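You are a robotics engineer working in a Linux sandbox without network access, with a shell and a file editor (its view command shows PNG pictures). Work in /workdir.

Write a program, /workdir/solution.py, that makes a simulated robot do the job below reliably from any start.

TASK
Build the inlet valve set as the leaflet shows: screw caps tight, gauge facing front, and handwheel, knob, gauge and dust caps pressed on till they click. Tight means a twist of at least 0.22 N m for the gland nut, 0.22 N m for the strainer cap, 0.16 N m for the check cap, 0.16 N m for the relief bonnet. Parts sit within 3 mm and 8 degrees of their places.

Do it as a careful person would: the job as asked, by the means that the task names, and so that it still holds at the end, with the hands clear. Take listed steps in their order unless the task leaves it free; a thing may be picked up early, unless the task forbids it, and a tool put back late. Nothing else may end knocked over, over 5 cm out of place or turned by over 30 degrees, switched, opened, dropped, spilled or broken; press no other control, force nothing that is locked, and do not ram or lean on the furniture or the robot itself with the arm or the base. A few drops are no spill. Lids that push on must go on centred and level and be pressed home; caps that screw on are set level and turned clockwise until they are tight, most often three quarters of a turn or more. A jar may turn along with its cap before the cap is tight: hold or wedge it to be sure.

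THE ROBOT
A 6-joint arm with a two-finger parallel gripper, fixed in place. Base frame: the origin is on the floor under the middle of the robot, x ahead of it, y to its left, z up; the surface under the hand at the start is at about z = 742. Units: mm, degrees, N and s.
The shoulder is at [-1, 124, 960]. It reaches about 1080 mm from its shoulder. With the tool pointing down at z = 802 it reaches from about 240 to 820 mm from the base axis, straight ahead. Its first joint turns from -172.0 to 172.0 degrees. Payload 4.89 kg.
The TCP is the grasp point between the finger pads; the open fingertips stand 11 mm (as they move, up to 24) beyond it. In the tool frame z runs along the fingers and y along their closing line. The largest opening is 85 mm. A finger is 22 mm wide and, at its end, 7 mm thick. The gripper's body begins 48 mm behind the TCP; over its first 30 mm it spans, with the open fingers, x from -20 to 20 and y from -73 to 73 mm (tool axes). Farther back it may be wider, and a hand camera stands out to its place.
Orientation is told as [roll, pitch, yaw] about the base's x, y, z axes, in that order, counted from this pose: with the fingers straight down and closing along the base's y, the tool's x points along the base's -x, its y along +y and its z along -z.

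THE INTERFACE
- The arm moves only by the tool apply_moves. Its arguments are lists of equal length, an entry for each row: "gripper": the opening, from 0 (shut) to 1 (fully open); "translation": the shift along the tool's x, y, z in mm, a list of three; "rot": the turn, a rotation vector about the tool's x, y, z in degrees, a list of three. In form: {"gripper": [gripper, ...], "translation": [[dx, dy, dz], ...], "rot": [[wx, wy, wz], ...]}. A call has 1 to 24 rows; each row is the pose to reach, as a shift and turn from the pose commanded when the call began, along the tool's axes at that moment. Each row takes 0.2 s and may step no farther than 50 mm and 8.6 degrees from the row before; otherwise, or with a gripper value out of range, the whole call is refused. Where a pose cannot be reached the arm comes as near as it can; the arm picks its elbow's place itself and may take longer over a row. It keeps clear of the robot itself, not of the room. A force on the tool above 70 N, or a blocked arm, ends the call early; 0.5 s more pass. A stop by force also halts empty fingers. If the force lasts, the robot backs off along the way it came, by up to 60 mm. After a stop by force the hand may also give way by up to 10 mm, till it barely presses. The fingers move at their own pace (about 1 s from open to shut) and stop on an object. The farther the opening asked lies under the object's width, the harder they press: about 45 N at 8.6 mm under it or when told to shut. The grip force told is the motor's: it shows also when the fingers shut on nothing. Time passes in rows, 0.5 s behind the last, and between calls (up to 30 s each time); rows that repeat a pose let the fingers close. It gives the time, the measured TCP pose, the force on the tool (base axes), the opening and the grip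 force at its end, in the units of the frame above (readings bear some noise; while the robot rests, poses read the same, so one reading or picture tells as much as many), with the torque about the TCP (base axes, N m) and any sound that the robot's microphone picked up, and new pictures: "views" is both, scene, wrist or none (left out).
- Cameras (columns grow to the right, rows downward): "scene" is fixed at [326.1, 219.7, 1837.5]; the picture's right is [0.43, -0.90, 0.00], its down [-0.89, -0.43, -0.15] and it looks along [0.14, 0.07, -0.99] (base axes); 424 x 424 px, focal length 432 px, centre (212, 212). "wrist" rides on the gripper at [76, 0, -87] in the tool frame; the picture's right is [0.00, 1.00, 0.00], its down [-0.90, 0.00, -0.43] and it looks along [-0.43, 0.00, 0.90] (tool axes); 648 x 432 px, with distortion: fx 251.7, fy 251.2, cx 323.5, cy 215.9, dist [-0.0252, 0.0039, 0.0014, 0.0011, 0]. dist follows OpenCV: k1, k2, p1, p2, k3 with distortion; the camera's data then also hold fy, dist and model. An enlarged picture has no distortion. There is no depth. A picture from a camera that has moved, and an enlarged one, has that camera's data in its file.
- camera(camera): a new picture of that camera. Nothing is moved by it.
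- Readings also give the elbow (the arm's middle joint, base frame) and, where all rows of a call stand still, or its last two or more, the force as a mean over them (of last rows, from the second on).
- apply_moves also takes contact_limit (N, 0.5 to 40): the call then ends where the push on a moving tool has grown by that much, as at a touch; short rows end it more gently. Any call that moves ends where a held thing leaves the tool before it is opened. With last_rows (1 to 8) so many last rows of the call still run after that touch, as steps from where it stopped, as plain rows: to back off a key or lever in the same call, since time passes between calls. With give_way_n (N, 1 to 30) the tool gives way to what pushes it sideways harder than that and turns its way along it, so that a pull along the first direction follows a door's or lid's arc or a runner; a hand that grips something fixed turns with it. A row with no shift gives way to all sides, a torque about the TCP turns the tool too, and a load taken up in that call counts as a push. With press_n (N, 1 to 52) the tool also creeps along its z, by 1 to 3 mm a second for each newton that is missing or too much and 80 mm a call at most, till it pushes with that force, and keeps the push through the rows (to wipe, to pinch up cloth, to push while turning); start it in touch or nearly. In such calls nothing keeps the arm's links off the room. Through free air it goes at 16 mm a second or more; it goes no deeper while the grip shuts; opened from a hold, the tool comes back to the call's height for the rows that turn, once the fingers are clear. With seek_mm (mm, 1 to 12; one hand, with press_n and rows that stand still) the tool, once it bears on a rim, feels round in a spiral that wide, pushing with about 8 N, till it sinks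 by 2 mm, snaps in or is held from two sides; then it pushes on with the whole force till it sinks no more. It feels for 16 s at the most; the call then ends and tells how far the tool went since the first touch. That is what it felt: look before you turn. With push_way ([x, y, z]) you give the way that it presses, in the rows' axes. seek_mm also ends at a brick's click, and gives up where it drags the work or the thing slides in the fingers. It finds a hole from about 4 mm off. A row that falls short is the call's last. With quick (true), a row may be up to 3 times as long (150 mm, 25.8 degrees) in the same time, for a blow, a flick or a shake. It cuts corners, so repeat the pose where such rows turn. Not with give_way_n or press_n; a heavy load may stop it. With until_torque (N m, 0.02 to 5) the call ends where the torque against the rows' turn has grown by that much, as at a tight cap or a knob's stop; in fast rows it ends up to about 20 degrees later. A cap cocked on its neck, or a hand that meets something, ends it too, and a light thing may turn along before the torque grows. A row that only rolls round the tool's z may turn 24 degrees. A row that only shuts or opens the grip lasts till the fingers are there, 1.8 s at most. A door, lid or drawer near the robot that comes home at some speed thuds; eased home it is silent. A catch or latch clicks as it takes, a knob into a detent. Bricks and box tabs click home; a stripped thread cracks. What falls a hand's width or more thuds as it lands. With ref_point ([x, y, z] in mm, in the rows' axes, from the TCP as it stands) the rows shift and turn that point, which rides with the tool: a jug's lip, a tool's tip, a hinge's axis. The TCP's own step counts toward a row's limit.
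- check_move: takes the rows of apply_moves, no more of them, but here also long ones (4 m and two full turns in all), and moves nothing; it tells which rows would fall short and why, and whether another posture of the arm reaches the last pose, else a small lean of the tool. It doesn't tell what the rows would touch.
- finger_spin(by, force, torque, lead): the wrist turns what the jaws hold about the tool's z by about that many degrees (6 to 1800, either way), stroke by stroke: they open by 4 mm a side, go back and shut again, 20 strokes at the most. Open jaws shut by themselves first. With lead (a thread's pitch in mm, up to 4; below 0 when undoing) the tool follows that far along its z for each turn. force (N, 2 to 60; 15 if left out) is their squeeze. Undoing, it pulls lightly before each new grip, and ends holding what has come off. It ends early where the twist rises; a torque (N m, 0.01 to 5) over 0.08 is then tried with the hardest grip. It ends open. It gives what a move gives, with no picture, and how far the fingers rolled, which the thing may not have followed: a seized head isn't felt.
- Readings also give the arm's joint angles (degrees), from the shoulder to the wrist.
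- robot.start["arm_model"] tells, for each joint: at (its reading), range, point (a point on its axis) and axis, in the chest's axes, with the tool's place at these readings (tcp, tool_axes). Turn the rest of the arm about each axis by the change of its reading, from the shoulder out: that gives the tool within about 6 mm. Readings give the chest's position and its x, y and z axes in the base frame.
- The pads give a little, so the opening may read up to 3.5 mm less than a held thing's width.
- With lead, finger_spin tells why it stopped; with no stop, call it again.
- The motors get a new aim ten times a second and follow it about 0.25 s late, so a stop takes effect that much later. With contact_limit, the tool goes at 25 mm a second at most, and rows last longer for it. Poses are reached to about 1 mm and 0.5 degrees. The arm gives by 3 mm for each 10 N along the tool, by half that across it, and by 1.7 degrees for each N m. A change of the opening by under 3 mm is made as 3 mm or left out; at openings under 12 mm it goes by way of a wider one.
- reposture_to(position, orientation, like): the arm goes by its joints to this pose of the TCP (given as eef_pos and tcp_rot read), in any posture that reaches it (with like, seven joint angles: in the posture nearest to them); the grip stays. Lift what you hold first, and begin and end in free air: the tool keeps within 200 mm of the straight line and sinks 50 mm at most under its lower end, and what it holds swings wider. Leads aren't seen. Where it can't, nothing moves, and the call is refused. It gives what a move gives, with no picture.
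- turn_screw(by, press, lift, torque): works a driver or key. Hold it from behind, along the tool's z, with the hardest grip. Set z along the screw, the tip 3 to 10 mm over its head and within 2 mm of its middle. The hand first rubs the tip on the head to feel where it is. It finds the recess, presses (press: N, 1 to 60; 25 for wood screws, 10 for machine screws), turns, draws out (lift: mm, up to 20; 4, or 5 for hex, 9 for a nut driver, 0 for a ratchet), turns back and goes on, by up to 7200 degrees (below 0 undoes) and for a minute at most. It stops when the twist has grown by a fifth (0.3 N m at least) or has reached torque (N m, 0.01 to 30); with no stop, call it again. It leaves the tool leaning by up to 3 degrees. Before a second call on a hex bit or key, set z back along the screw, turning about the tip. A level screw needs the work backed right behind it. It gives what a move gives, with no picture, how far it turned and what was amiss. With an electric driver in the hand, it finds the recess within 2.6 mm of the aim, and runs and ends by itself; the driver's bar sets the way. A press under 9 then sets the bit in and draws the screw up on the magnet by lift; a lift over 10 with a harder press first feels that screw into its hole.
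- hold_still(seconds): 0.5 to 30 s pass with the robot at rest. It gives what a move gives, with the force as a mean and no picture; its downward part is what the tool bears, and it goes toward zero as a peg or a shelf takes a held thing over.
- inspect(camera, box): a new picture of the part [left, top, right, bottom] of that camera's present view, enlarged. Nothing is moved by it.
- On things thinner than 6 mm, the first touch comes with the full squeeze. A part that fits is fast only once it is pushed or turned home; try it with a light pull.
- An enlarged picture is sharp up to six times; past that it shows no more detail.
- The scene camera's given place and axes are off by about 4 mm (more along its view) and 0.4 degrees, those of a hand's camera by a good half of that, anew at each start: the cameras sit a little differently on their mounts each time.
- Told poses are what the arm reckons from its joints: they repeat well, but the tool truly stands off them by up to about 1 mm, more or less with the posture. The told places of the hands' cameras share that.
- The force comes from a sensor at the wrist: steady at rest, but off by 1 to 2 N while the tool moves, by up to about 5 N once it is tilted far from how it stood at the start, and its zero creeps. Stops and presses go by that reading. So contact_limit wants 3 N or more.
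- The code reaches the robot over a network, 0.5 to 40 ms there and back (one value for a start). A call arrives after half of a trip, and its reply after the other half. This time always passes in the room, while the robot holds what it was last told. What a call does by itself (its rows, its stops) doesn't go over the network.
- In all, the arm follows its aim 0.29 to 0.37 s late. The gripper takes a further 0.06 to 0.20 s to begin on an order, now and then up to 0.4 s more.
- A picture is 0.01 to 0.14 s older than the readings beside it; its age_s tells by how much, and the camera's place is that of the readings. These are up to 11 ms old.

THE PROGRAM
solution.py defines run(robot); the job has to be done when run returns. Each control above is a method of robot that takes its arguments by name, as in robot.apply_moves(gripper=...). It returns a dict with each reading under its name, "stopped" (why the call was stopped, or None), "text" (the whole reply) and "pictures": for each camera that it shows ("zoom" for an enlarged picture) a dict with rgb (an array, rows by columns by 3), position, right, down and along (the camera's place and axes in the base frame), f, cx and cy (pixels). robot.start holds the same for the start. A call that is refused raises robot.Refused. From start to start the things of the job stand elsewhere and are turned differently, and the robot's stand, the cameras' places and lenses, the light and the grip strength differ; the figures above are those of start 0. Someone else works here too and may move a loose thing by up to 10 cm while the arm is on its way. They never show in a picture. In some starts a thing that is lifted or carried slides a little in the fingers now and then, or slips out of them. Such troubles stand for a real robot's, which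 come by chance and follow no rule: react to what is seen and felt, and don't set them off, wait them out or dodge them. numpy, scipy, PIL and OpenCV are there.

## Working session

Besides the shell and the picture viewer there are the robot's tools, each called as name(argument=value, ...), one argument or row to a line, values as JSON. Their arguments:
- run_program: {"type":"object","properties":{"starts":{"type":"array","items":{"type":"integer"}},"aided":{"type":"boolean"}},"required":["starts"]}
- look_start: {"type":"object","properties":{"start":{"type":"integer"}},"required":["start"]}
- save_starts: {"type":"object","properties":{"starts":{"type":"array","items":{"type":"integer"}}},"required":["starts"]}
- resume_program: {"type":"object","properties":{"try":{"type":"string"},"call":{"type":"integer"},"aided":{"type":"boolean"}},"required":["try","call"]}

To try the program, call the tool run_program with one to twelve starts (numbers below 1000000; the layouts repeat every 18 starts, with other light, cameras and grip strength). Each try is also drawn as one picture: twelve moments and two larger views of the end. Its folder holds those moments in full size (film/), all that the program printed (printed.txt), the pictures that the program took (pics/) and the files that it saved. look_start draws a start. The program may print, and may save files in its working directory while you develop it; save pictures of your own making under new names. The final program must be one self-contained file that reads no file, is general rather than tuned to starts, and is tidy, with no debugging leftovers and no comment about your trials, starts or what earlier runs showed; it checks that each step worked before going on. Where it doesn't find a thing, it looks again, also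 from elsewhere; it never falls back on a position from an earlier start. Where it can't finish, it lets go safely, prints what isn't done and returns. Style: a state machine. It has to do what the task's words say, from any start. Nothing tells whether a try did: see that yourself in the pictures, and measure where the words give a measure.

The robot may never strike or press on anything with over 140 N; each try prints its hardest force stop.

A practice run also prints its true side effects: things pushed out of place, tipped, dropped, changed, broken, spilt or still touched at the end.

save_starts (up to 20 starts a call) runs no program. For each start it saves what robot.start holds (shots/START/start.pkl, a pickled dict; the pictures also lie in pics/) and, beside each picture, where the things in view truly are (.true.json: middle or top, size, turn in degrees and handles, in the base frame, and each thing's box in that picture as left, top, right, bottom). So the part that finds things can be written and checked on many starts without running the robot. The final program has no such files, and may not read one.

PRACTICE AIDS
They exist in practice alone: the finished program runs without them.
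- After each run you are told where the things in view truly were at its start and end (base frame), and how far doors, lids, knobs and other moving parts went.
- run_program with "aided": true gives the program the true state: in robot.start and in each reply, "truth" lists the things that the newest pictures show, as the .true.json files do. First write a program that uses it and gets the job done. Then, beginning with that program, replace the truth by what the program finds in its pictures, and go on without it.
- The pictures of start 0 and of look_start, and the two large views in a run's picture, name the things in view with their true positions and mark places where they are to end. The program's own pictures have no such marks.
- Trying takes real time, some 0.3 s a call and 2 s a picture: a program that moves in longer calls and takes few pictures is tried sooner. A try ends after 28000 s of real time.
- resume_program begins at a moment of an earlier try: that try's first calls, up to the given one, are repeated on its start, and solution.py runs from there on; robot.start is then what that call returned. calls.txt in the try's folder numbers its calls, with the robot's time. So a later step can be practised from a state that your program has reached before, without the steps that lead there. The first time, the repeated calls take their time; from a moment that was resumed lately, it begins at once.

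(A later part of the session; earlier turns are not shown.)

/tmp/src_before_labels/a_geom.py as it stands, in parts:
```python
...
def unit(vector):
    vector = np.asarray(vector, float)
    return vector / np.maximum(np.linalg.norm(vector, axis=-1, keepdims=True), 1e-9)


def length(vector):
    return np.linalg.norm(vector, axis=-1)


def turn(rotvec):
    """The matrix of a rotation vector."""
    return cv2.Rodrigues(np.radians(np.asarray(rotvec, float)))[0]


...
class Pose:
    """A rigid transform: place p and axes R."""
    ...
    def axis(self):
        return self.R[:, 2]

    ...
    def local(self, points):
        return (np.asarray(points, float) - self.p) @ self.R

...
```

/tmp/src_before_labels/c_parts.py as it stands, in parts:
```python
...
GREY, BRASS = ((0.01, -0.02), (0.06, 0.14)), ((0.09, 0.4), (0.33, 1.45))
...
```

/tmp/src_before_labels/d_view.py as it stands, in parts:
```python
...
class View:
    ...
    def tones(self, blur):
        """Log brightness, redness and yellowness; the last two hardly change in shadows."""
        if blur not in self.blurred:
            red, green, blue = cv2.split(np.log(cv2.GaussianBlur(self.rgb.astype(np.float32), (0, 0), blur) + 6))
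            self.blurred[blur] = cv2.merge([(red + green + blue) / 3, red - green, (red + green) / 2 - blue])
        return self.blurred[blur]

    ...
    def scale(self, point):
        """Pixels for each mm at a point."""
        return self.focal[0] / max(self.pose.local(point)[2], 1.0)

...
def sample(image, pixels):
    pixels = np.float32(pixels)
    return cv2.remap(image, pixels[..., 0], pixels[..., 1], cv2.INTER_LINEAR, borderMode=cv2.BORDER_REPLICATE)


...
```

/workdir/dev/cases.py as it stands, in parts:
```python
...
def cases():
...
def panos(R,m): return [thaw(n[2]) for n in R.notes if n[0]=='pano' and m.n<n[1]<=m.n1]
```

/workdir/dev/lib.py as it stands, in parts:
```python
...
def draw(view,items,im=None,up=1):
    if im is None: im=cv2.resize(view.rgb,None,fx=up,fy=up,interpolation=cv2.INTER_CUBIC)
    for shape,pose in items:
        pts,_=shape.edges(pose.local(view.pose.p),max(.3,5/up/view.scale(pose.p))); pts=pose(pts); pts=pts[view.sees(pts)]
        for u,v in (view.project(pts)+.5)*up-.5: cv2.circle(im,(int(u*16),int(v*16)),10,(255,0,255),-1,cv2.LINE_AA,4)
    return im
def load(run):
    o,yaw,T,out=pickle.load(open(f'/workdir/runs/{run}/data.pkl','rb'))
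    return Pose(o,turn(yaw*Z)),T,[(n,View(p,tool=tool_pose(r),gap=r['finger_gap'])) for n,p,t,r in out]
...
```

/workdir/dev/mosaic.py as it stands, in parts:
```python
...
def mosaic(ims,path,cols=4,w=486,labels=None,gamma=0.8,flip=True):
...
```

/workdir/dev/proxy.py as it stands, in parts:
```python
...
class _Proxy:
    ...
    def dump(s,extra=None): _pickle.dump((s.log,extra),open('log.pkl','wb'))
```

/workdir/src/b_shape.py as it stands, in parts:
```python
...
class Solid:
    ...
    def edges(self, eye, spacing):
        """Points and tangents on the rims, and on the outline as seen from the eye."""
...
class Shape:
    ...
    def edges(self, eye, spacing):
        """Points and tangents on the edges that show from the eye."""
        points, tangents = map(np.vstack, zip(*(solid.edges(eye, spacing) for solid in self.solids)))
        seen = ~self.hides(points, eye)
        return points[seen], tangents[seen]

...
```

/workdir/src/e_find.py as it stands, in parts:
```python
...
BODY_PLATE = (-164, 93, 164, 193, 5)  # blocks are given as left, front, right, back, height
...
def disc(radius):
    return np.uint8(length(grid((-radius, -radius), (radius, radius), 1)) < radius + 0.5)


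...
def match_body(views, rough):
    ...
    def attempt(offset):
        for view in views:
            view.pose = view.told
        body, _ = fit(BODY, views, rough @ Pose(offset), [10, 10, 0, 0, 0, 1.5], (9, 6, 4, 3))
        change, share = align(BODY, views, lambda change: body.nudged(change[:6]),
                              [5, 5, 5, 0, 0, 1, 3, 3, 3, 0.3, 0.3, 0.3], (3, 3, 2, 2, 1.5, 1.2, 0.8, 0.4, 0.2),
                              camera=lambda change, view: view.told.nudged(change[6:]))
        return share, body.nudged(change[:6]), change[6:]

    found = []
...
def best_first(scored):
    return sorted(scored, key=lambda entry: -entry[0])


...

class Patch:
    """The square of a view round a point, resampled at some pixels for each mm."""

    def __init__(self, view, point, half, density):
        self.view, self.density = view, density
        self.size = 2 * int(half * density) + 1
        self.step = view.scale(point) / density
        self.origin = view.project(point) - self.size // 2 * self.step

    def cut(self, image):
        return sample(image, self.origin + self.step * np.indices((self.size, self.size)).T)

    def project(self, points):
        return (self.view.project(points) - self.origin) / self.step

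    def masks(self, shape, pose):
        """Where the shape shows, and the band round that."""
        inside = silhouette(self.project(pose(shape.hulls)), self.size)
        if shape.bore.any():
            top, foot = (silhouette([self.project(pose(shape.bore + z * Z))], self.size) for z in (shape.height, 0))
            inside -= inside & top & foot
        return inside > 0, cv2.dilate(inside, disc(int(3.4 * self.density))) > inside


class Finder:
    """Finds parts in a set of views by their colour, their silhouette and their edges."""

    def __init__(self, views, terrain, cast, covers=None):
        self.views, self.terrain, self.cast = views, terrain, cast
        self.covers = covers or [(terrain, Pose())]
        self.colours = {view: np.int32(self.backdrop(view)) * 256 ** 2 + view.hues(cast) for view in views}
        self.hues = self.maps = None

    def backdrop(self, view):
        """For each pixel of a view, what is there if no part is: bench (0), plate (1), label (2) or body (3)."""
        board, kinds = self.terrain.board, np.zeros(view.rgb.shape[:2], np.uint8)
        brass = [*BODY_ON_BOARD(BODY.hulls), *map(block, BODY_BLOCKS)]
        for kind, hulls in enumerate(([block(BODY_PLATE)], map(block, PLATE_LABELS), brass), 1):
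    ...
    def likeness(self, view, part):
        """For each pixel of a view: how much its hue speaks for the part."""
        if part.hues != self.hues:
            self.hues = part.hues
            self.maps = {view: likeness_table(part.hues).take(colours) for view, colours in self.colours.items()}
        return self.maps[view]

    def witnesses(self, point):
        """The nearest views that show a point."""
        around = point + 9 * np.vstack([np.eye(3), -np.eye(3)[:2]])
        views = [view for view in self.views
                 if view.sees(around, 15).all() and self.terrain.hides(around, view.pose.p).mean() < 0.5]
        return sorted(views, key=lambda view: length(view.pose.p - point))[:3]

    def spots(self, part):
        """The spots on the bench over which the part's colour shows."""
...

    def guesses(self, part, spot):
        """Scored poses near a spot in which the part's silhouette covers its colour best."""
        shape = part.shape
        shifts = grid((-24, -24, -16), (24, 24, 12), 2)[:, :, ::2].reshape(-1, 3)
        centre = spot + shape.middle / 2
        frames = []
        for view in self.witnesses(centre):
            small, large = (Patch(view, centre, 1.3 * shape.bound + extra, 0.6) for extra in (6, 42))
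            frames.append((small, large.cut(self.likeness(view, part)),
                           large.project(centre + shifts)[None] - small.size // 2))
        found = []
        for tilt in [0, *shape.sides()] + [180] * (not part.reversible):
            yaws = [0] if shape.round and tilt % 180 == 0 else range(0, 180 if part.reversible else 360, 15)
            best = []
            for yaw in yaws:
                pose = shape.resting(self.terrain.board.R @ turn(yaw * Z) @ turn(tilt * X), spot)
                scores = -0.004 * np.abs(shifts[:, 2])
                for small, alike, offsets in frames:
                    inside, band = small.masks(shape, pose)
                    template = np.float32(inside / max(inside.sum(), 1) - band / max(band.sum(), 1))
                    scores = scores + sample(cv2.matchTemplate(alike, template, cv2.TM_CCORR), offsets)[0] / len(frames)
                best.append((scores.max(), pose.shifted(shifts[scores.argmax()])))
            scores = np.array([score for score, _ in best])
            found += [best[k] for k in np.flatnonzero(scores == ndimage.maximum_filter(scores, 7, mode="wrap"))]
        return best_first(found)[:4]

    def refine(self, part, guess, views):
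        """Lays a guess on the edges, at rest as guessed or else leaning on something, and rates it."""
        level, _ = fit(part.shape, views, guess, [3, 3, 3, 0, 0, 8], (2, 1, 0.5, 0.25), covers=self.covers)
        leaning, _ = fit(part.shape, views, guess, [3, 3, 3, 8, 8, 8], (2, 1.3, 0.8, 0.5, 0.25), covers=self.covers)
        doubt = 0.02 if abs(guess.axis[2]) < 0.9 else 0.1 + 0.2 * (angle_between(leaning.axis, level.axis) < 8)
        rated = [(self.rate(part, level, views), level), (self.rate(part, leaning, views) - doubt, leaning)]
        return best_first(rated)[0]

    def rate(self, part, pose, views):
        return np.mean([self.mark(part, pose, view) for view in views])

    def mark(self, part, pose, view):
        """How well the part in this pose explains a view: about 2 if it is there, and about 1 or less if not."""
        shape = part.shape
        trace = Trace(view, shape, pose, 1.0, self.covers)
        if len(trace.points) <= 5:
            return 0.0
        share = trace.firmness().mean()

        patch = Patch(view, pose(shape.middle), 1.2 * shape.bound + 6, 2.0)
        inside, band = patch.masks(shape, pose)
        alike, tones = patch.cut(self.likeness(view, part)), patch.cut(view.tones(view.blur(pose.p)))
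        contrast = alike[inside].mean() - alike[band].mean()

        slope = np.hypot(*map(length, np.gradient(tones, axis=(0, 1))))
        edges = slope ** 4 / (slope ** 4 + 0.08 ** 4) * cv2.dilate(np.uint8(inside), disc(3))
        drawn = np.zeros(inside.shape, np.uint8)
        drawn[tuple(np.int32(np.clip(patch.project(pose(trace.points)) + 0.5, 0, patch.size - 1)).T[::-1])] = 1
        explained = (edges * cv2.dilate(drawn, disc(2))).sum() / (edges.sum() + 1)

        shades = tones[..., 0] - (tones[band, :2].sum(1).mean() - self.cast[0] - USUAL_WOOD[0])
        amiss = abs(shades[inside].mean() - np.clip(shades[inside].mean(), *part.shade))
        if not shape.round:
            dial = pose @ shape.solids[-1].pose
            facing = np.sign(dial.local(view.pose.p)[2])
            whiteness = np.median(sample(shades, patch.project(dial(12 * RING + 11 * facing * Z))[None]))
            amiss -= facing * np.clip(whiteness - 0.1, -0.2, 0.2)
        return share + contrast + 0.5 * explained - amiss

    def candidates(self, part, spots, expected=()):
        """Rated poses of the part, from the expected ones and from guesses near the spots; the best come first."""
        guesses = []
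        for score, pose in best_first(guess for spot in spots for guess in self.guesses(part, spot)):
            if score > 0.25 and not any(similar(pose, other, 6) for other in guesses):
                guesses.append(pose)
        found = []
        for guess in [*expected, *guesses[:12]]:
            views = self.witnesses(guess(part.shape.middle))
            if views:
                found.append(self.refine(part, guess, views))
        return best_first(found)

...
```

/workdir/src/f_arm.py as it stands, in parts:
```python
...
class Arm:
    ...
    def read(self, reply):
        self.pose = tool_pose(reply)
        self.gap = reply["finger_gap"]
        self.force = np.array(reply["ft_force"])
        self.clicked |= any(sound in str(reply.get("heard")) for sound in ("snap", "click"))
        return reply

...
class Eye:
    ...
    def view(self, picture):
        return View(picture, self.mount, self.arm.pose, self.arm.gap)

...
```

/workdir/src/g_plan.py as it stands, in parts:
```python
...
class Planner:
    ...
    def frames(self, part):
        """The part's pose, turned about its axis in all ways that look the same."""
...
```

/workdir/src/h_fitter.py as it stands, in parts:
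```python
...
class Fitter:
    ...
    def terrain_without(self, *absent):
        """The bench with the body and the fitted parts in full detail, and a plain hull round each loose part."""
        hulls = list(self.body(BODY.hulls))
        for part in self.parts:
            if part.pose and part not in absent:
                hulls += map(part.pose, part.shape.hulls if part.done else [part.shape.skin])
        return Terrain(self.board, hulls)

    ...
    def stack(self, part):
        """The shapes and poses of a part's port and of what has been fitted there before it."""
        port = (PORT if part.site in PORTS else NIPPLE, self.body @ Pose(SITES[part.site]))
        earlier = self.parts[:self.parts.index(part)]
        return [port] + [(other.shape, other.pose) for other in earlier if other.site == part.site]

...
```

View /tmp/v/x.png

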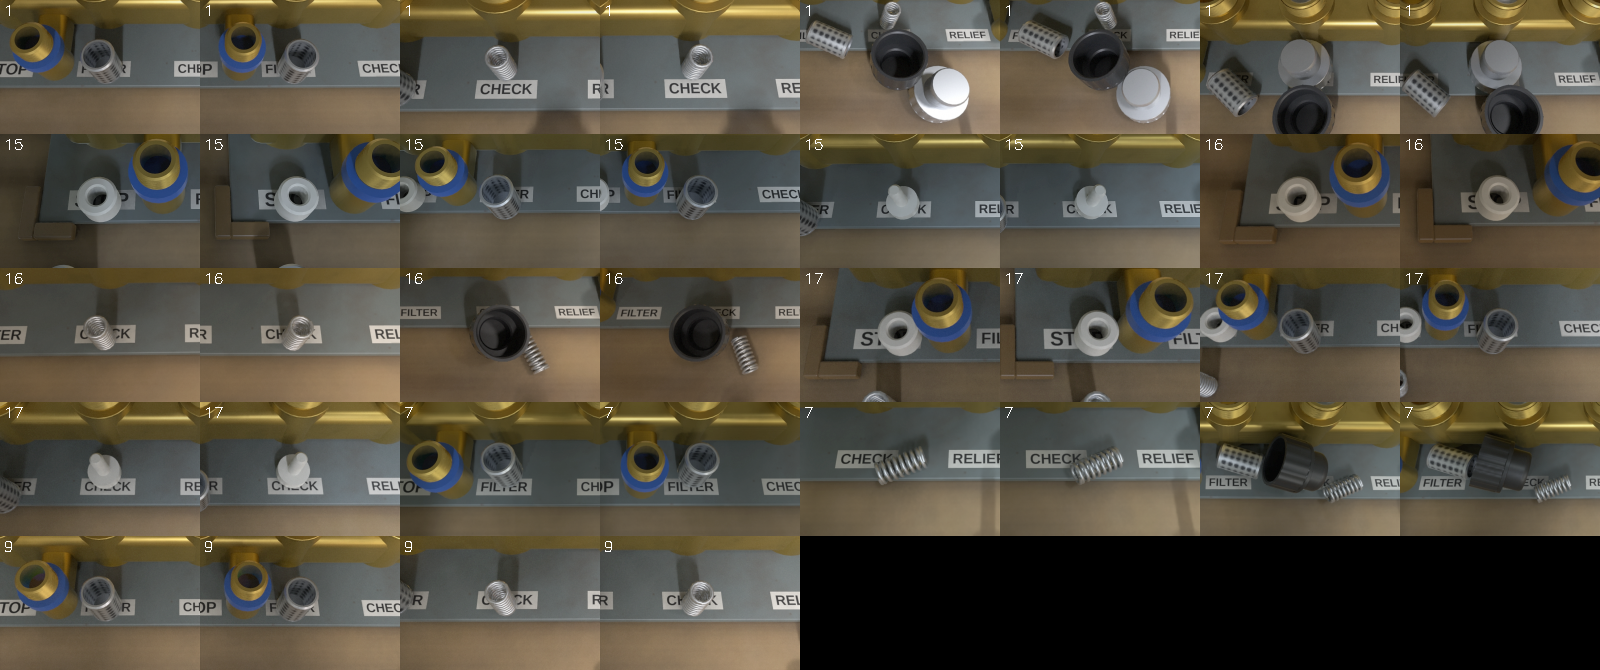

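```bash
cd /workdir && cat > dev/t_x.py <<'E'
from dev.cases import *
import dev.lib as L, inspect, textwrap, re
src=open('src/e_find.py').read(); a=src.index('    def mark('); b=src.index('    def candidates(')
terms=[]; L.terms=terms
code=textwrap.dedent(src[a:b]); code=re.sub(r'\n    return share', r'\n    terms.append((share,contrast,explained,amiss,shades[inside].mean()))\n    return share',code)
exec(code,vars(L)); Finder.mark=L.mark
ims=[]; P={}
for k,j in enumerate(cases()):
    V=j.get(); part=j.part; sh=part.shape; T=j.terrain_without(part); F=Finder(V,T,j.cast); best=[]
    for yaw in range(0,360,15) if j.T['tilt'] else [0]:
        Rm=turn(yaw*Z)@turn(j.T['tilt']*X); best.append(F.refine(part,Pose(j.c-Rm@sh.middle,Rm),V))
    s,p=best_first(best)[0]; terms.clear(); F.rate(part,p,V); t1=np.mean(terms,0); P[k]=(p.p,p.R)
    W=panos(j.R,j.surv[0]); G=Finder(W,j.terrain_without(*[q for q in j.parts if not q.done]),j.cast); terms.clear(); r=G.rate(part,p,G.witnesses(j.c)); t2=np.mean(terms,0)
    sp=G.spots(part); d=length((sp-j.c)[:,:2])
    print('%2d %-15s close %.2f'%(k,part.name,s),t1,'wide %.2f'%r,t2,'spot',d.argmin(),'%.0f'%d.min())
    for f,v in ((F,V[0]),(G,G.witnesses(j.c)[0])):
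        Q=Patch(v,j.c,40,2.5); ims+=[Q.cut(v.rgb),np.dstack([np.uint8(255*Q.cut(f.likeness(v,part)))]*3)]
pickle.dump(P,open('dev/plate_poses.pkl','wb'))
mosaic(ims,'/tmp/v/x.png',12,130)
E
./py dev/t_x.py
```

```text
 0 strainer basket close 1.17 [0.77 0.11 0.59 0.   0.27] wide 0.95 [0.5  0.13 0.64 0.   0.22] spot 6 2
 1 check spring    close 1.20 [0.34 0.5  0.72 0.   0.59] wide 1.00 [0.23 0.39 0.76 0.   0.46] spot 10 1
 2 strainer cap    close 1.39 [ 0.59  0.45  0.7   0.   -0.67] wide 1.28 [ 0.48  0.47  0.65  0.   -0.76] spot 10 10
 3 check cap       close 1.40 [0.63 0.38 0.79 0.   0.8 ] wide 1.03 [0.54 0.25 0.74 0.13 0.93] spot 11 14
 4 seat bush       close 1.37 [0.79 0.14 0.89 0.   1.07] wide 1.03 [0.45 0.16 0.84 0.   1.  ] spot 6 5
 5 strainer basket close 1.37 [0.8  0.27 0.6  0.   0.32] wide 1.00 [0.48 0.2  0.64 0.   0.22] spot 14 22
 6 check poppet    close 1.30 [0.62 0.24 0.89 0.   0.92] wide 1.05 [0.44 0.2  0.83 0.   0.82] spot 10 7
 7 seat bush       close 1.34 [0.72 0.17 0.89 0.   1.01] wide 1.06 [0.46 0.18 0.86 0.   0.9 ] spot 6 7
 8 check spring    close 0.84 [0.33 0.15 0.73 0.   0.54] wide 0.78 [0.19 0.23 0.73 0.   0.32] spot 16 18
 9 strainer cap    close 1.56 [ 0.64  0.52  0.79  0.   -0.65] wide 1.19 [ 0.49  0.41  0.58  0.   -0.71] spot 5 11
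10 seat bush       close 1.41 [0.69 0.3  0.85 0.   1.13] wide 1.03 [0.39 0.27 0.74 0.   0.99] spot 6 4
11 strainer basket close 1.36 [0.78 0.28 0.6  0.   0.32] wide 1.08 [0.49 0.25 0.69 0.   0.26] spot 6 19
12 check poppet    close 1.36 [0.6  0.32 0.88 0.   0.89] wide 1.18 [0.51 0.26 0.83 0.   0.75] spot 3 7
13 strainer basket close 1.23 [0.72 0.21 0.6  0.   0.37] wide 1.16 [0.51 0.33 0.66 0.   0.28] spot 4 6
14 check spring    close 0.88 [0.26 0.44 0.35 0.   0.37] wide 0.74 [0.16 0.42 0.3  0.   0.37] spot 3 8
15 strainer cap    close 1.30 [ 0.69  0.44  0.52  0.09 -0.06] wide 0.91 [ 0.49  0.26  0.48  0.08 -0.01] spot 2 11
16 strainer basket close 1.15 [0.77 0.08 0.6  0.   0.32] wide 1.00 [0.52 0.16 0.65 0.   0.26] spot 13 15
17 check spring    close 0.91 [0.35 0.19 0.73 0.   0.53] wide 0.90 [0.25 0.27 0.76 0.   0.29] spot 15 2
```

View /tmp/v/x.png

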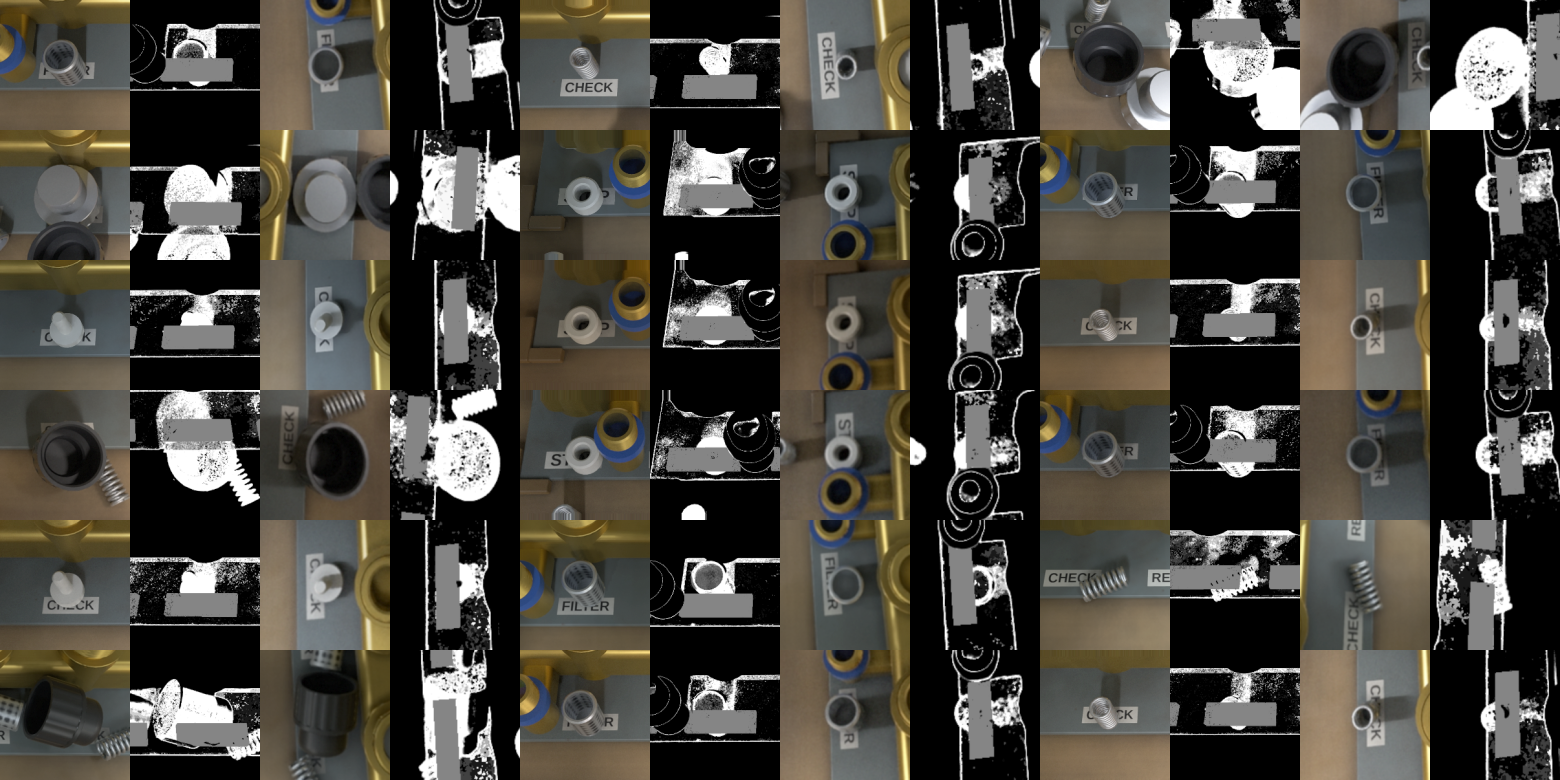

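```bash
cd /workdir && rm -rf /tmp/src_ok && cp -r src /tmp/src_ok && cat dev/t_find.py | cut -c1-250; cat > /tmp/e.py <<'E'
from dev.edit import *
sub('e_','''        return inside > 0, cv2.dilate(inside, disc(int(3.4 * self.density))) > inside

''','''        return inside > 0, cv2.dilate(inside, disc(int(3.4 * self.density))) > inside

    def template(self, shape, pose, edges):
        """Weights that set the shape's silhouette against the band round it and, if asked, follow its edges."""
        inside, band = self.masks(shape, pose)
        weights = np.zeros((self.size, self.size, 3 if edges else 1), np.float32)
        weights[..., 0] = inside / max(inside.sum(), 1) - band / max(band.sum(), 1)
        if edges:
            points, tangents = shape.edges(pose.local(self.view.pose.p), 2.0)
            pixels = self.project(pose(points))
            along = unit(self.project(pose(points + 0.1 * tangents)) - pixels)
            columns, rows = np.int32(np.clip(pixels + 0.5, 0, self.size - 1)).T
            np.add.at(weights[..., 1:], (rows, columns), 2 * doubled(-along[:, 1], along[:, 0]) / len(points))
        return weights

''','''class Patch:
''','''def doubled(x, y):
    """Vectors at twice the angles of these, so that opposite ones count alike."""
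    return np.stack([x * x - y * y, 2 * x * y], -1)


def edge_directions(view, point):
    """For each pixel of a view: the direction (see doubled) across the edges within about a mm of it."""
    blur = view.blur(point)
    down, right = np.gradient(view.tones(blur) * np.float32(blur), axis=(0, 1))
    field = doubled(right, down).sum(2) / ((right ** 2 + down ** 2).sum(2, keepdims=True) + 0.03 ** 2)
    return cv2.GaussianBlur(field, (0, 0), 0.7 * view.scale(point))


class Patch:
''','''    def guesses(self, part, spot):
        """Scored poses near a spot in which the part's silhouette covers its colour best."""''',
'''    def guesses(self, part, spot, edges):
        """Scored poses near a spot in which the part covers its colour best and, if asked, lies along edges."""''',
'''            frames.append((small, large.cut(self.likeness(view, part)),
                           large.project(centre + shifts)[None] - small.size // 2))
''','''            layers = [self.likeness(view, part)] + ([edge_directions(view, centre)] if edges else [])
            frames.append((small, np.dstack([large.cut(layer) for layer in layers]),
                           large.project(centre + shifts)[None] - small.size // 2))
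''','''                for small, alike, offsets in frames:
                    inside, band = small.masks(shape, pose)
                    template = np.float32(inside / max(inside.sum(), 1) - band / max(band.sum(), 1))
                    scores = scores + sample(cv2.matchTemplate(alike, template, cv2.TM_CCORR), offsets)[0] / len(frames)
''','''                for small, layers, offsets in frames:
                    matches = cv2.matchTemplate(layers, small.template(shape, pose, edges), cv2.TM_CCORR)
                    scores = scores + sample(matches, offsets)[0] / len(frames)
''','self.guesses(part, spot)):','self.guesses(part, spot, len(spots) < 4)):',
'''        contrast = alike[inside].mean() - alike[band].mean()
''','''        contrast = alike[inside].mean() - alike[band].mean()
        if GREY in part.hues and self.on_plate(pose(shape.middle)):
            contrast = max(contrast, share)
''','''    def witnesses(self, point):''','''    def on_plate(self, point):
        """Whether a part at this point has the grey plate behind it, so that edges have to stand in for colour."""
        x, y, z = self.terrain.board.local(point)
        left, front, right, back, _ = BODY_PLATE
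        return left < x < right and front - 20 < y < back and z < 40

    def witnesses(self, point):''')
E
./py /tmp/e.py; cat > dev/t_plate.py <<'E'
from dev.cases import *
P=pickle.load(open('dev/plate_poses.pkl','rb')); ims=[]
for k,j in enumerate(cases()):
    if sys.argv[1:] and str(k) not in sys.argv: continue
    V=j.get(); part=j.part; sh=part.shape; T=j.terrain_without(part); F=Finder(V,T,j.cast); true=Pose(*P[k])
    ok=lambda p:length(p(sh.middle)-true(sh.middle))<2.5 and (abs(p.axis@true.axis) if part.reversible else p.axis@true.axis)>.99
    spot=j.body([j.body.local(j.c)[0]+5,-52,5]); t=time.time()
    g=F.guesses(part,spot,True); c=F.candidates(part,[spot]); t=time.time()-t
    neg=[F.candidates(q,[spot]) for q in j.parts if GREY in q.hues and q is not part and q.shape.round]
    print('%2d %-15s'%(k,part.name),'guess',' '.join('%.2f(%.0f)'%(s,length(p(sh.middle)-true(sh.middle))) for s,p in g),'| cand',' '.join('%.2f%s'%(s,'*'*int(ok(p))) for s,p in c),'| other parts',' '.join('%.2f'%(n[0][0] if n else 0) for n in neg),'%.1fs'%t)
    ims.append(draw(V[0],[(sh,c[0][1])] if c else []))
mosaic(ims,'/tmp/v/x.png',6,260)
E
./py dev/t_plate.py
```

```text
from dev.lib import *
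from multiprocessing import Pool
cv2.setNumThreads(1)
def one(i):
    res={}
    B,V,ter,cast=setup(i); T=data(i,'things')[0][1]
    if not any(t['name']=='pressure gauge' for t in T): T.append(dict(name='pressure gauge',centre=B([345,150,42.5]),tilt=0))
    close=sys.argv[1]=='close'; F=Finder(V,ter,cast)
    if close: cl=data(i,'close')
    for p in leaflet():
        nm=TRUE.get(p.name,p.name)
        if p.name=='gauge seal' or nm=='dust cap': continue
        if close:
            vs=[(v,e[0]) for v,e in cl if e[0]['name']==nm][:2]
            if not vs: continue
            F=Finder([v for v,t in vs],ter,cast); c=np.array(vs[0][1]['centre']); c[2]=ter.height(c); c=F.candidates(p,[c])
        else: c=F.candidates(p,F.spots(p))
        def ok(pose):
            a=angle_between(pose.axis,Z); return any(t['name']==nm and length(pose(p.shape.middle)-t['centre'])<(2.5 if close else 4) and (abs(a-t['tilt'])<(4 if close else 12) or p.reversible and abs(180-a-t['tilt'])<4) for t in T) and (p.shape.roun
        def on(pose): return any(length(pose(p.shape.middle)-t['centre'])<30 for t in T)
        g=[x[0] for x in c if ok(x[1])]+[0]; b=[x[0] for x in c if not ok(x[1]) and on(x[1])]+[0]; f=[x[0] for x in c if not on(x[1])]+[0]
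        res[p.name]=(g[0],max(b[0],f[0]))
    return res
R=Pool(2).map(one,STARTS)
for k in R[0]: print('%-16s'%k,' '.join('%3d/%3d'%tuple(100*np.array(r[k]))+('!' if r[k][0]<r[k][1]+.03 else ' ') for r in R if k in r))
 0 strainer basket guess 0.78(1) 0.76(1) 0.52(16) 0.47(16) | cand 1.83* 1.77 0.96 0.95 | other parts 1.31 1.61 0.79 1.02 0.91 0.8s
 1 check spring    guess 1.18(0) 0.65(6) | cand 1.20* 0.70 | other parts 1.25 1.27 1.15 0.66 0.99 0.4s
 2 strainer cap    guess 0.77(5) 0.67(7) 0.67(11) 0.65(6) | cand 1.15 1.08 1.02 1.00 | other parts 1.25 0.94 1.10 0.90 0.74 1.6s
 3 check cap       guess 0.87(42) 0.86(1) 0.70(41) 0.69(41) | cand 1.64* 0.62 0.57 | other parts 0.95 1.04 1.15 0.95 0.98 1.4s
 4 seat bush       guess 0.75(1) 0.55(18) 0.46(24) | cand 2.01* 0.59 0.51 | other parts 1.05 1.53 1.29 0.71 1.01 0.5s
 5 strainer basket guess 0.98(1) 0.95(1) 0.57(23) 0.53(23) | cand 1.90* 1.88 0.91 0.84 | other parts 1.38 1.76 0.84 1.06 0.90 0.8s
 6 check poppet    guess 0.58(1) 0.44(20) 0.42(7) 0.42(14) | cand 1.66* 1.00 0.90 0.63 | other parts 1.03 0.83 1.05 0.61 1.10 1.0s
 7 seat bush       guess 0.79(1) 0.44(3) 0.43(16) | cand 1.89* 1.00 0.54 | other parts 1.41 1.44 1.34 0.72 1.03 0.6s
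 8 check spring    guess 0.79(1) 0.55(17) 0.45(25) | cand 1.01* 0.80 0.71 | other parts 1.26 0.92 1.16 0.71 1.12 0.5s
 9 strainer cap    guess 0.93(6) 0.83(16) 0.73(6) 0.71(9) | cand 1.17 1.14 0.96 0.89 | other parts 0.73 0.87 0.87 0.87 0.77 1.5s
10 seat bush       guess 0.87(1) 0.61(2) | cand 1.81* 0.88 | other parts 1.32 1.36 0.63 0.81 1.02 0.4s
11 strainer basket guess 1.02(1) 0.99(1) 0.50(24) 0.46(24) | cand 1.85* 1.84 0.95 0.92 | other parts 1.29 1.71 0.86 1.11 1.17 0.9s
12 check poppet    guess 0.83(0) 0.60(21) 0.56(17) 0.54(10) | cand 1.65* 1.30 0.93 0.88 | other parts 0.97 1.32 0.75 0.61 1.06 1.0s
13 strainer basket guess 1.03(4) 1.02(4) 0.67(8) 0.67(8) | cand 1.77 1.75* 0.98 0.98 | other parts 1.41 1.47 0.98 0.66 1.14 0.7s
14 check spring    guess 0.63(2) 0.52(10) 0.48(10) | cand 0.91 0.87 0.86* | other parts 1.10 1.00 0.99 0.77 1.21 0.5s
15 strainer cap    guess 0.84(2) 0.81(4) 0.71(4) 0.69(5) | cand 1.54* 0.93 0.87 0.85 | other parts 0.94 1.09 0.92 0.86 1.34 1.7s
16 strainer basket guess 0.76(1) 0.76(1) 0.48(9) 0.45(5) | cand 1.85* 1.82 0.91 0.85 | other parts 1.33 1.71 1.09 0.98 0.98 0.8s
17 check spring    guess 0.85(4) 0.49(19) 0.42(8) | cand 0.98 0.71 0.46 | other parts 1.26 1.21 1.18 0.64 1.08 0.5s
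```

```bash
cd /workdir && ls && wc -l src/* && cat build && diff -r /tmp/src_ok src | head -150
```

```text
__pycache__
build
dev
pics
py
runs
shots
show
solution.py
src
start0
tr
  101 src/a_geom.py
  144 src/b_shape.py
  118 src/c_parts.py
  180 src/d_view.py
  415 src/e_find.py
  219 src/f_arm.py
  217 src/g_plan.py
  211 src/h_fitter.py
  313 src/i_job.py
 1918 total
#!/usr/bin/env python3
"""build [final] [stop=STATE:part] [resume=run:STATE:part[:k]] [hook=file]"""
import sys,glob,pickle,zlib,base64
o=dict((a.split('=',1)+[''])[:2] for a in sys.argv[1:])
s=''.join(open(f).read() for f in sorted(glob.glob('/workdir/src/*.py')))
if 'final' not in o:
    s+=open('/workdir/dev/proxy.py').read()+open('/workdir/dev/trace.py').read()
    if 'stop' in o: s+='_STOP=%r\n'%(tuple(o['stop'].split(':')),)
    if 'resume' in o:
        run,st,part,*k=o['resume'].split(':'); notes=pickle.load(open(f'/workdir/runs/{run}/log.pkl','rb'))[1]
        n=[n for n in notes if n[0]=='state' and n[2]==st and n[3]==part][int(k[0]) if k else 0]
        s+='_RESUME=%r\n'%base64.b64encode(zlib.compress(pickle.dumps((o.get('as',st),n[4])))); print('call',n[1])
    if 'hook' in o: s+=open(o['hook']).read()
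compile(s,'x','exec'); open('/workdir/solution.py','w').write(s)
diff -r /tmp/src_ok/e_find.py src/e_find.py
177a178,190
> def doubled(x, y):
>     """Vectors at twice the angles of these, so that opposite ones count alike."""
>     return np.stack([x * x - y * y, 2 * x * y], -1)
> 
> 
> def edge_directions(view, point):
>     """For each pixel of a view: the direction (see doubled) across the edges within about a mm of it."""
>     blur = view.blur(point)
>     down, right = np.gradient(view.tones(blur) * np.float32(blur), axis=(0, 1))
>     field = doubled(right, down).sum(2) / ((right ** 2 + down ** 2).sum(2, keepdims=True) + 0.03 ** 2)
>     return cv2.GaussianBlur(field, (0, 0), 0.7 * view.scale(point))
> 
> 
200a214,226
>     def template(self, shape, pose, edges):
>         """Weights that set the shape's silhouette against the band round it and, if asked, follow its edges."""
>         inside, band = self.masks(shape, pose)
>         weights = np.zeros((self.size, self.size, 3 if edges else 1), np.float32)
>         weights[..., 0] = inside / max(inside.sum(), 1) - band / max(band.sum(), 1)
>         if edges:
>             points, tangents = shape.edges(pose.local(self.view.pose.p), 2.0)
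>             pixels = self.project(pose(points))
>             along = unit(self.project(pose(points + 0.1 * tangents)) - pixels)
>             columns, rows = np.int32(np.clip(pixels + 0.5, 0, self.size - 1)).T
>             np.add.at(weights[..., 1:], (rows, columns), 2 * doubled(-along[:, 1], along[:, 0]) / len(points))
>         return weights
> 
227a254,259
>     def on_plate(self, point):
>         """Whether a part at this point has the grey plate behind it, so that edges have to stand in for colour."""
>         x, y, z = self.terrain.board.local(point)
>         left, front, right, back, _ = BODY_PLATE
>         return left < x < right and front - 20 < y < back and z < 40
> 
251,252c283,284
<     def guesses(self, part, spot):
<         """Scored poses near a spot in which the part's silhouette covers its colour best."""
---
>     def guesses(self, part, spot, edges):
>         """Scored poses near a spot in which the part covers its colour best and, if asked, lies along edges."""
259c291,292
<             frames.append((small, large.cut(self.likeness(view, part)),
---
>             layers = [self.likeness(view, part)] + ([edge_directions(view, centre)] if edges else [])
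>             frames.append((small, np.dstack([large.cut(layer) for layer in layers]),
268,271c301,303
<                 for small, alike, offsets in frames:
<                     inside, band = small.masks(shape, pose)
<                     template = np.float32(inside / max(inside.sum(), 1) - band / max(band.sum(), 1))
<                     scores = scores + sample(cv2.matchTemplate(alike, template, cv2.TM_CCORR), offsets)[0] / len(frames)
---
>                 for small, layers, offsets in frames:
>                     matches = cv2.matchTemplate(layers, small.template(shape, pose, edges), cv2.TM_CCORR)
>                     scores = scores + sample(matches, offsets)[0] / len(frames)
299a332,333
>         if GREY in part.hues and self.on_plate(pose(shape.middle)):
>             contrast = max(contrast, share)
319c353
<         for score, pose in best_first(guess for spot in spots for guess in self.guesses(part, spot)):
---
>         for score, pose in best_first(guess for spot in spots for guess in self.guesses(part, spot, len(spots) < 4)):
```

```bash
cd /workdir && cat src/i_job.py
```

```text
# -------------------------------------------------------------------------- the state machine

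State = enum.Enum("State", "FIND_BOARD CALIBRATE SURVEY NEXT_STEP LOCATE PICK SET_DOWN INSERT "
                           "RELEASE SLIDE SCREW UNSCREW PRESS VERIFY RECOVER PARK END")


def finishing(part):
    """The state that brings a part home once it has been put in."""
    return State.SLIDE if part.snug else State.SCREW if part.torque else State.PRESS if part.clicks else State.RELEASE


class Job(Fitter):
    """Each state is the method of that name; it returns the next state, or raises a Setback."""

    MOST_SETBACKS = 10  # for each part

    def __init__(self, robot):
        super().__init__(robot)
        self.part = self.parts[0]
        self.views = self.destination = self.checked = None
        self.calibrated = False
        self.surveys = self.attempts = 0

    def run(self, state=State.FIND_BOARD):
        while state is not State.END:
            try:
                state = getattr(self, state.name.lower())()
            except (Setback, self.robot.Refused) as trouble:
                print(f"{self.part.name}, {state.name}: {trouble}")
                self.part.setbacks += 1
                if state is State.PARK:
                    state = State.END
                else:
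                    state = State.RECOVER if self.part.setbacks <= self.MOST_SETBACKS else State.PARK
        undone = [part.name for part in self.parts if not part.done]
        print("Not done: " + ", ".join(undone) if undone else "The valve set is built.")

    def find_board(self):
        """Finds the board roughly, from the start or from further to the sides."""
        home, views = self.arm.aim, []
        for bearing in (0, 25, -25):
            if bearing:
                self.arm.move(home.turned(turn(bearing * Z), Wrist.SHOULDER))
            views += [View(self.robot.camera(camera="scene")["pictures"]["scene"]), self.eye.glance()]
            board, score = match_board(views)
            if score > 0.7:
                self.place_body(board @ BODY_ON_BOARD)
                return State.CALIBRATE
        self.arm.move(home)
        raise Setback("the board isn't in sight")

    def calibrate(self):
        """Finds the valve body and how the camera sits on the hand, from six views and one touch."""
        arm, eye, views = self.arm, self.eye, []
        arm.opening, eye.mount = 24.0, np.zeros(6)
        for x, yaw, height, half in ((0, 0, 150, 160), (-100, 0, 75, 62), (0, -85, 75, 45),
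                                     (0, 0, 65, 45), (0, 85, 75, 45), (100, 0, 75, 62)):
            self.travel(Pose(self.body([x, 0, PORT_TOP + height]), self.attitude(yaw)) @ Pose(-20 * X))
            box = corners((x - half, -70 if x else -45, PORT_TOP), (x + half, 30, PORT_TOP))
            views.append(eye.zoom(self.body(box)))
        share, body, mount = match_body(views, self.body)
        if share < 0.42:
            raise Setback("the valve body doesn't match its pictures")
        self.place_body(body)

        self.travel(Pose(body((PORT_TOP + fingertip(arm.gap) + 10) * Z), self.attitude(0)))
        if not arm.feel(-20, stride=1):
            raise Setback("the valve body isn't where it was seen")
        arm.rest(0.5)
        error = (arm.pose.p[2] - fingertip(arm.gap) - body.p[2] - PORT_TOP) * Z
        eye.mount = mount + [*(error @ arm.pose.R @ eye.on_tool.R), 0, 0, 0]
        self.place_body(body.shifted(error))
        self.withdraw()
        self.calibrated = True
        return State.SURVEY

    def survey(self):
        """Looks over the whole bench, each time from other places, and finds all the loose parts."""
        self.arm.opening = 0.0
        offset = 30 * RING[7 * self.surveys % 20] * min(self.surveys, 1)
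        self.surveys += 1
        views = []
        for x, y, yaw in ((280, -35, 0), (0, -45, 0), (-280, -35, 0), (-130, 150, 85), (130, 150, -85)):
            tools = [Pose(self.board([x, y, 330] + offset + inward * unit([-x, 60 - y, 0])), self.attitude(yaw))
                     for inward in range(0, 120, 20)]
            for tool in itertools.islice(filter(reachable, tools), 1):
                self.travel(tool)
                views.append(self.eye.panorama())
        self.cast = colour_cast(views, self.board)
        loose = [part for part in self.parts if not part.done]
        for part, pose in Finder(views, self.terrain_without(*loose), self.cast).sort_out(loose).items():
            part.pose = pose
        self.terrain = self.terrain_without()
        if self.part.pose is None:
            raise Setback("the part is nowhere in sight")
        return State.LOCATE

    def unchecked(self):
        """The loose part that the present one will cover, unless it has just been seen in its place."""
        beneath = [part for part in self.parts if part.done and part.site == self.part.site][-1:]
        return next((part for part in beneath if part is not self.checked and not part.fastened), None)

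    def next_step(self):
        """Goes on to the leaflet's next part, after another look at the loose one that it will cover."""
        waiting = [part for part in self.parts if not part.done]
        if not waiting:
            return State.PARK
        self.part, self.attempts = waiting[0], 0
        if beneath := self.unchecked():
            self.part, beneath.done = beneath, False
            return State.VERIFY
        return State.LOCATE if self.part.pose else State.SURVEY

    def locate(self):
        """Takes a close look at the part where it was last seen."""
        part, terrain = self.part, self.terrain_without(self.part)
        middle = part.pose(part.shape.middle)
        box = middle + ball_skin(part.shape.bound + 22)
        self.views = self.look_round(middle, middle[2] + 135, box, part.setbacks)
        spot = np.array([*middle[:2], terrain.height(middle)])
        found = Finder(self.views, terrain, self.cast).candidates(part, [spot], [part.pose])
        if not found or found[0][0] < 1.35:
            part.misses.append(middle)
            raise Setback("the part isn't where it was last seen")
        self.place_part(part, right_way_up(part, found[0][1]))
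        return State.NEXT_STEP if self.unchecked() else State.PICK

    def pick(self):
        """Plans a hold, makes sure that the part is still there, takes it and lifts it."""
        part, arm, terrain = self.part, self.arm, self.terrain_without(self.part)
        self.attempts += 1
        plan = next(Planner(terrain).plans(part, self.seat(part)), None)
        if not plan or self.attempts > 6 * (1 + part.setbacks):
            raise Setback("no hold brings the part any further")
        hold, tool, arm.opening, self.destination = plan
        part.fumbles.append(tool)
        self.travel(self.over(tool, 12))
        view = self.eye.close_up(part.shape, part.pose, 12)
        seen, _ = fit(part.shape, [view], part.pose, [1, 1, 0.3, 0, 0, 0], covers=[(terrain, Pose())])
        if length(seen.p - part.pose.p) > 3 or Finder([view], terrain, self.cast).mark(part, seen, view) < 1.0:
            raise Setback("the part has moved")
        tool = tool.shifted(seen.p - part.pose.p)
        arm.settle(self.over(tool, 5))
        self.take(part, hold, tool)
        if arm.feel(10, limit=12, stride=4):
            self.open_fingers()
            raise Setback("the part is stuck")
        self.check_grip()
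        part.fumbles.pop()
        return State.INSERT if length(self.destination.p - self.seat(part).p) < 1 else State.SET_DOWN

    def set_down(self):
        """Stands or lays the part on the board, to take it anew."""
        arm, destination = self.arm, self.destination
        self.travel(self.over(destination @ self.held.inverse(), self.HEADROOM))
        self.measure_load()
        pose = arm.pose @ self.held
        tool = Pose(destination.p, swing(pose.axis, destination.axis) @ pose.R) @ self.held.inverse()
        arm.move(self.over(tool, 6), stride=20)
        arm.feel(-12, stride=1.5)
        self.open_fingers()
        self.withdraw()
        return State.LOCATE

    def insert(self):
        """Brings the part over its place, lines it up by sight and lowers it by feel."""
        part, arm = self.part, self.arm
        tool = self.over(self.destination @ self.held.inverse(), self.HEADROOM)
        self.carry_to_body(self.over(tool.shifted(-part.shape.radius * tool.R[:, 0] * [1, 1, 0]), self.HEADROOM))
        self.measure_load()
        pose = arm.pose @ self.held
        tool = Pose(self.measure_target(), swing(pose.axis, Z) @ pose.R) @ self.held.inverse()
        tool = tool.shifted(max(self.terrain.lift(tool(hand_skin(round(arm.gap + 3)))), 0) * Z)
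        arm.settle(self.over(tool, 12), self.over(tool, 3, 0))
        arm.clicked = part.fastened = False
        self.lower(tool.p[2], part.allowance)
        return finishing(part)

    def release(self):
        """Lets go of a part that lies loosely in its place."""
        self.open_fingers()
        self.withdraw()
        return State.VERIFY

    def slide(self):
        """Slides a ring down the part that it hugs, with the fingertips astride that part."""
        part, arm = self.part, self.arm
        if self.load:
            self.release()
        arm.grip(2 * length(part.shape.bore[0]) + 3)
        level = self.seat(part).p[2] + part.shape.height + fingertip(arm.gap)
        tool = self.over(Pose([*part.pose.p[:2], level], self.attitude(0)), 4)
        self.travel(tool)
        arm.settle(tool)
        arm.feel(level - tool.p[2], limit=6, stride=2)
        self.push(35, arm.pose.p[2] - level - 0.8)
        self.withdraw()
        return State.VERIFY

    def screw(self):
        """Starts the cap's thread under a light push, then turns it till it is tight."""
        part, arm = self.part, self.arm
        hold = hold_from_above(part)
        if not self.load:
            self.take_again(part)
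        foot = arm.pose(self.held.p)
        angles = np.linspace(0, min(90, 165 - spin_of(arm.aim)), 13)[1:]
        arm.follow([arm.aim.turned(turn(-angle * Z), foot) for angle in angles], press_n=8, until_torque=0.3)
        self.open_fingers()
        arm.settle(Pose(part.pose.p + hold.tool.p, swing(arm.pose.axis, -Z) @ arm.pose.R))
        part.fastened = any(arm.screw(1080, part.torque + 0.09) for _ in range(3))
        arm.grip(hold.width + 12)
        self.withdraw()
        if not part.fastened:
            raise Setback("the cap doesn't get tight")
        return State.VERIFY

    def unscrew(self):
        """Undoes a cap that has jammed short of its seat, to set it on anew."""
        part, arm = self.part, self.arm
        self.take_again(part)
        self.open_fingers()
        arm.screw(-1440, 1.0)
        arm.grip(hold_from_above(part).width + 12)
        part.fastened = False
        self.withdraw()
        raise Setback("the cap had jammed short of its seat")

    def press(self):
        """Pushes the part home as it is held and, if that isn't enough, with shut fingers on its top."""
        part, arm = self.part, self.arm
        if self.load:
            self.push(32, (arm.pose @ self.held).p[2] - self.seat(part).p[2] + 2.5)
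            arm.move(arm.pose)
            self.open_fingers()
            self.withdraw()
        if not arm.clicked:
            arm.grip(0)
            self.travel(Pose(part.pose.p + (part.shape.height + fingertip(0) + 10) * Z, arm.aim.R))
            arm.feel(-16, limit=5, stride=1.5)
            self.push(52, 8)
            self.withdraw()
        part.fastened = arm.clicked
        if not part.fastened:
            raise Setback("the part didn't click")
        return State.VERIFY

    def verify(self):
        """Looks whether the part sits in its place, and decides what it still needs."""
        part, shape, seat = self.part, self.part.shape, self.seat(self.part)
        terrain = self.terrain_without(part)
        perch = max(terrain.lift(seat(shape.bulk)), 0)
        top = seat((perch + shape.height) * Z)
        box = np.vstack([seat.p - 10 * Z + 32 * RING, top + 4 * Z + 32 * RING])
        self.views = self.look_round(top, max(top[2] + 45, seat.p[2] + 100), box, part.setbacks)
        stack = self.measure_stack(part, self.views, [(shape, seat)])
        seat = Pose([*stack[0][1].p[:2], seat.p[2]], seat.R)
        pose = Finder(self.views, terrain, self.cast, stack).on_site(part, seat, perch)
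        self.place_part(part, pose)
        if pose is None:
            self.checked = None
            return State.SURVEY
        aside, high = length((pose.p - seat.p)[:2]), pose.p[2] - seat.p[2]
        askew = angle_between(pose.axis, Z) if shape.round else length(rotvec(pose.R @ seat.R.T))
        lined_up = (aside < 3 and askew < 8) if part.fastened else (aside < 1.8 and askew < 6)
        if lined_up and high < 2 and (part.fastened or not (part.torque or part.clicks)):
            part.done, self.checked = True, part
            self.terrain = self.terrain_without()
            return State.NEXT_STEP
        if part.torque and part.fastened:
            return State.UNSCREW
        self.attempts += 1
        if lined_up and high < part.allowance and self.attempts % 3 and finishing(part) is not State.RELEASE:
            return finishing(part)
        return State.PICK

    def recover(self):
        """Gets the hand clear, and goes back to the state that can tell how things stand."""
        arm, part = self.arm, self.part
        arm.rest(2)
        arm.aim = arm.pose
        if not self.calibrated:
            arm.move(Pose([*arm.aim.p[:2], self.robot.start["eef_pos"][2]], arm.aim.R))
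            return State.FIND_BOARD
        last_seen = arm.pose @ self.held if self.load else part.pose
        at_site = last_seen is None or length((last_seen.p - self.seat(part).p)[:2]) < 35
        if not self.holding():
            self.load = None
        elif not at_site:
            arm.feel(-200)
            self.open_fingers()
        elif arm.feel(self.over(arm.aim, 5).p[2] - arm.aim.p[2] + 1, limit=20):
            self.open_fingers()
        else:
            return State.INSERT
        self.withdraw()
        return State.VERIFY if at_site else State.SURVEY

    def park(self):
        """Puts down what is still held, and takes the hand clear of the work."""
        if self.holding():
            spot = Planner(self.terrain).free_spots(self.load.shape, self.arm.pose.p)[0][1]
            self.travel(self.over(self.arm.pose.shifted(spot - self.arm.pose(self.held.p)), 10))
            self.arm.feel(-25)
            self.open_fingers()
        self.load = None
        if self.calibrated:
            self.travel(Pose(self.board([0, 60, 300]), self.attitude(0)))
        return State.END


def run(robot):
    Job(robot).run()
```

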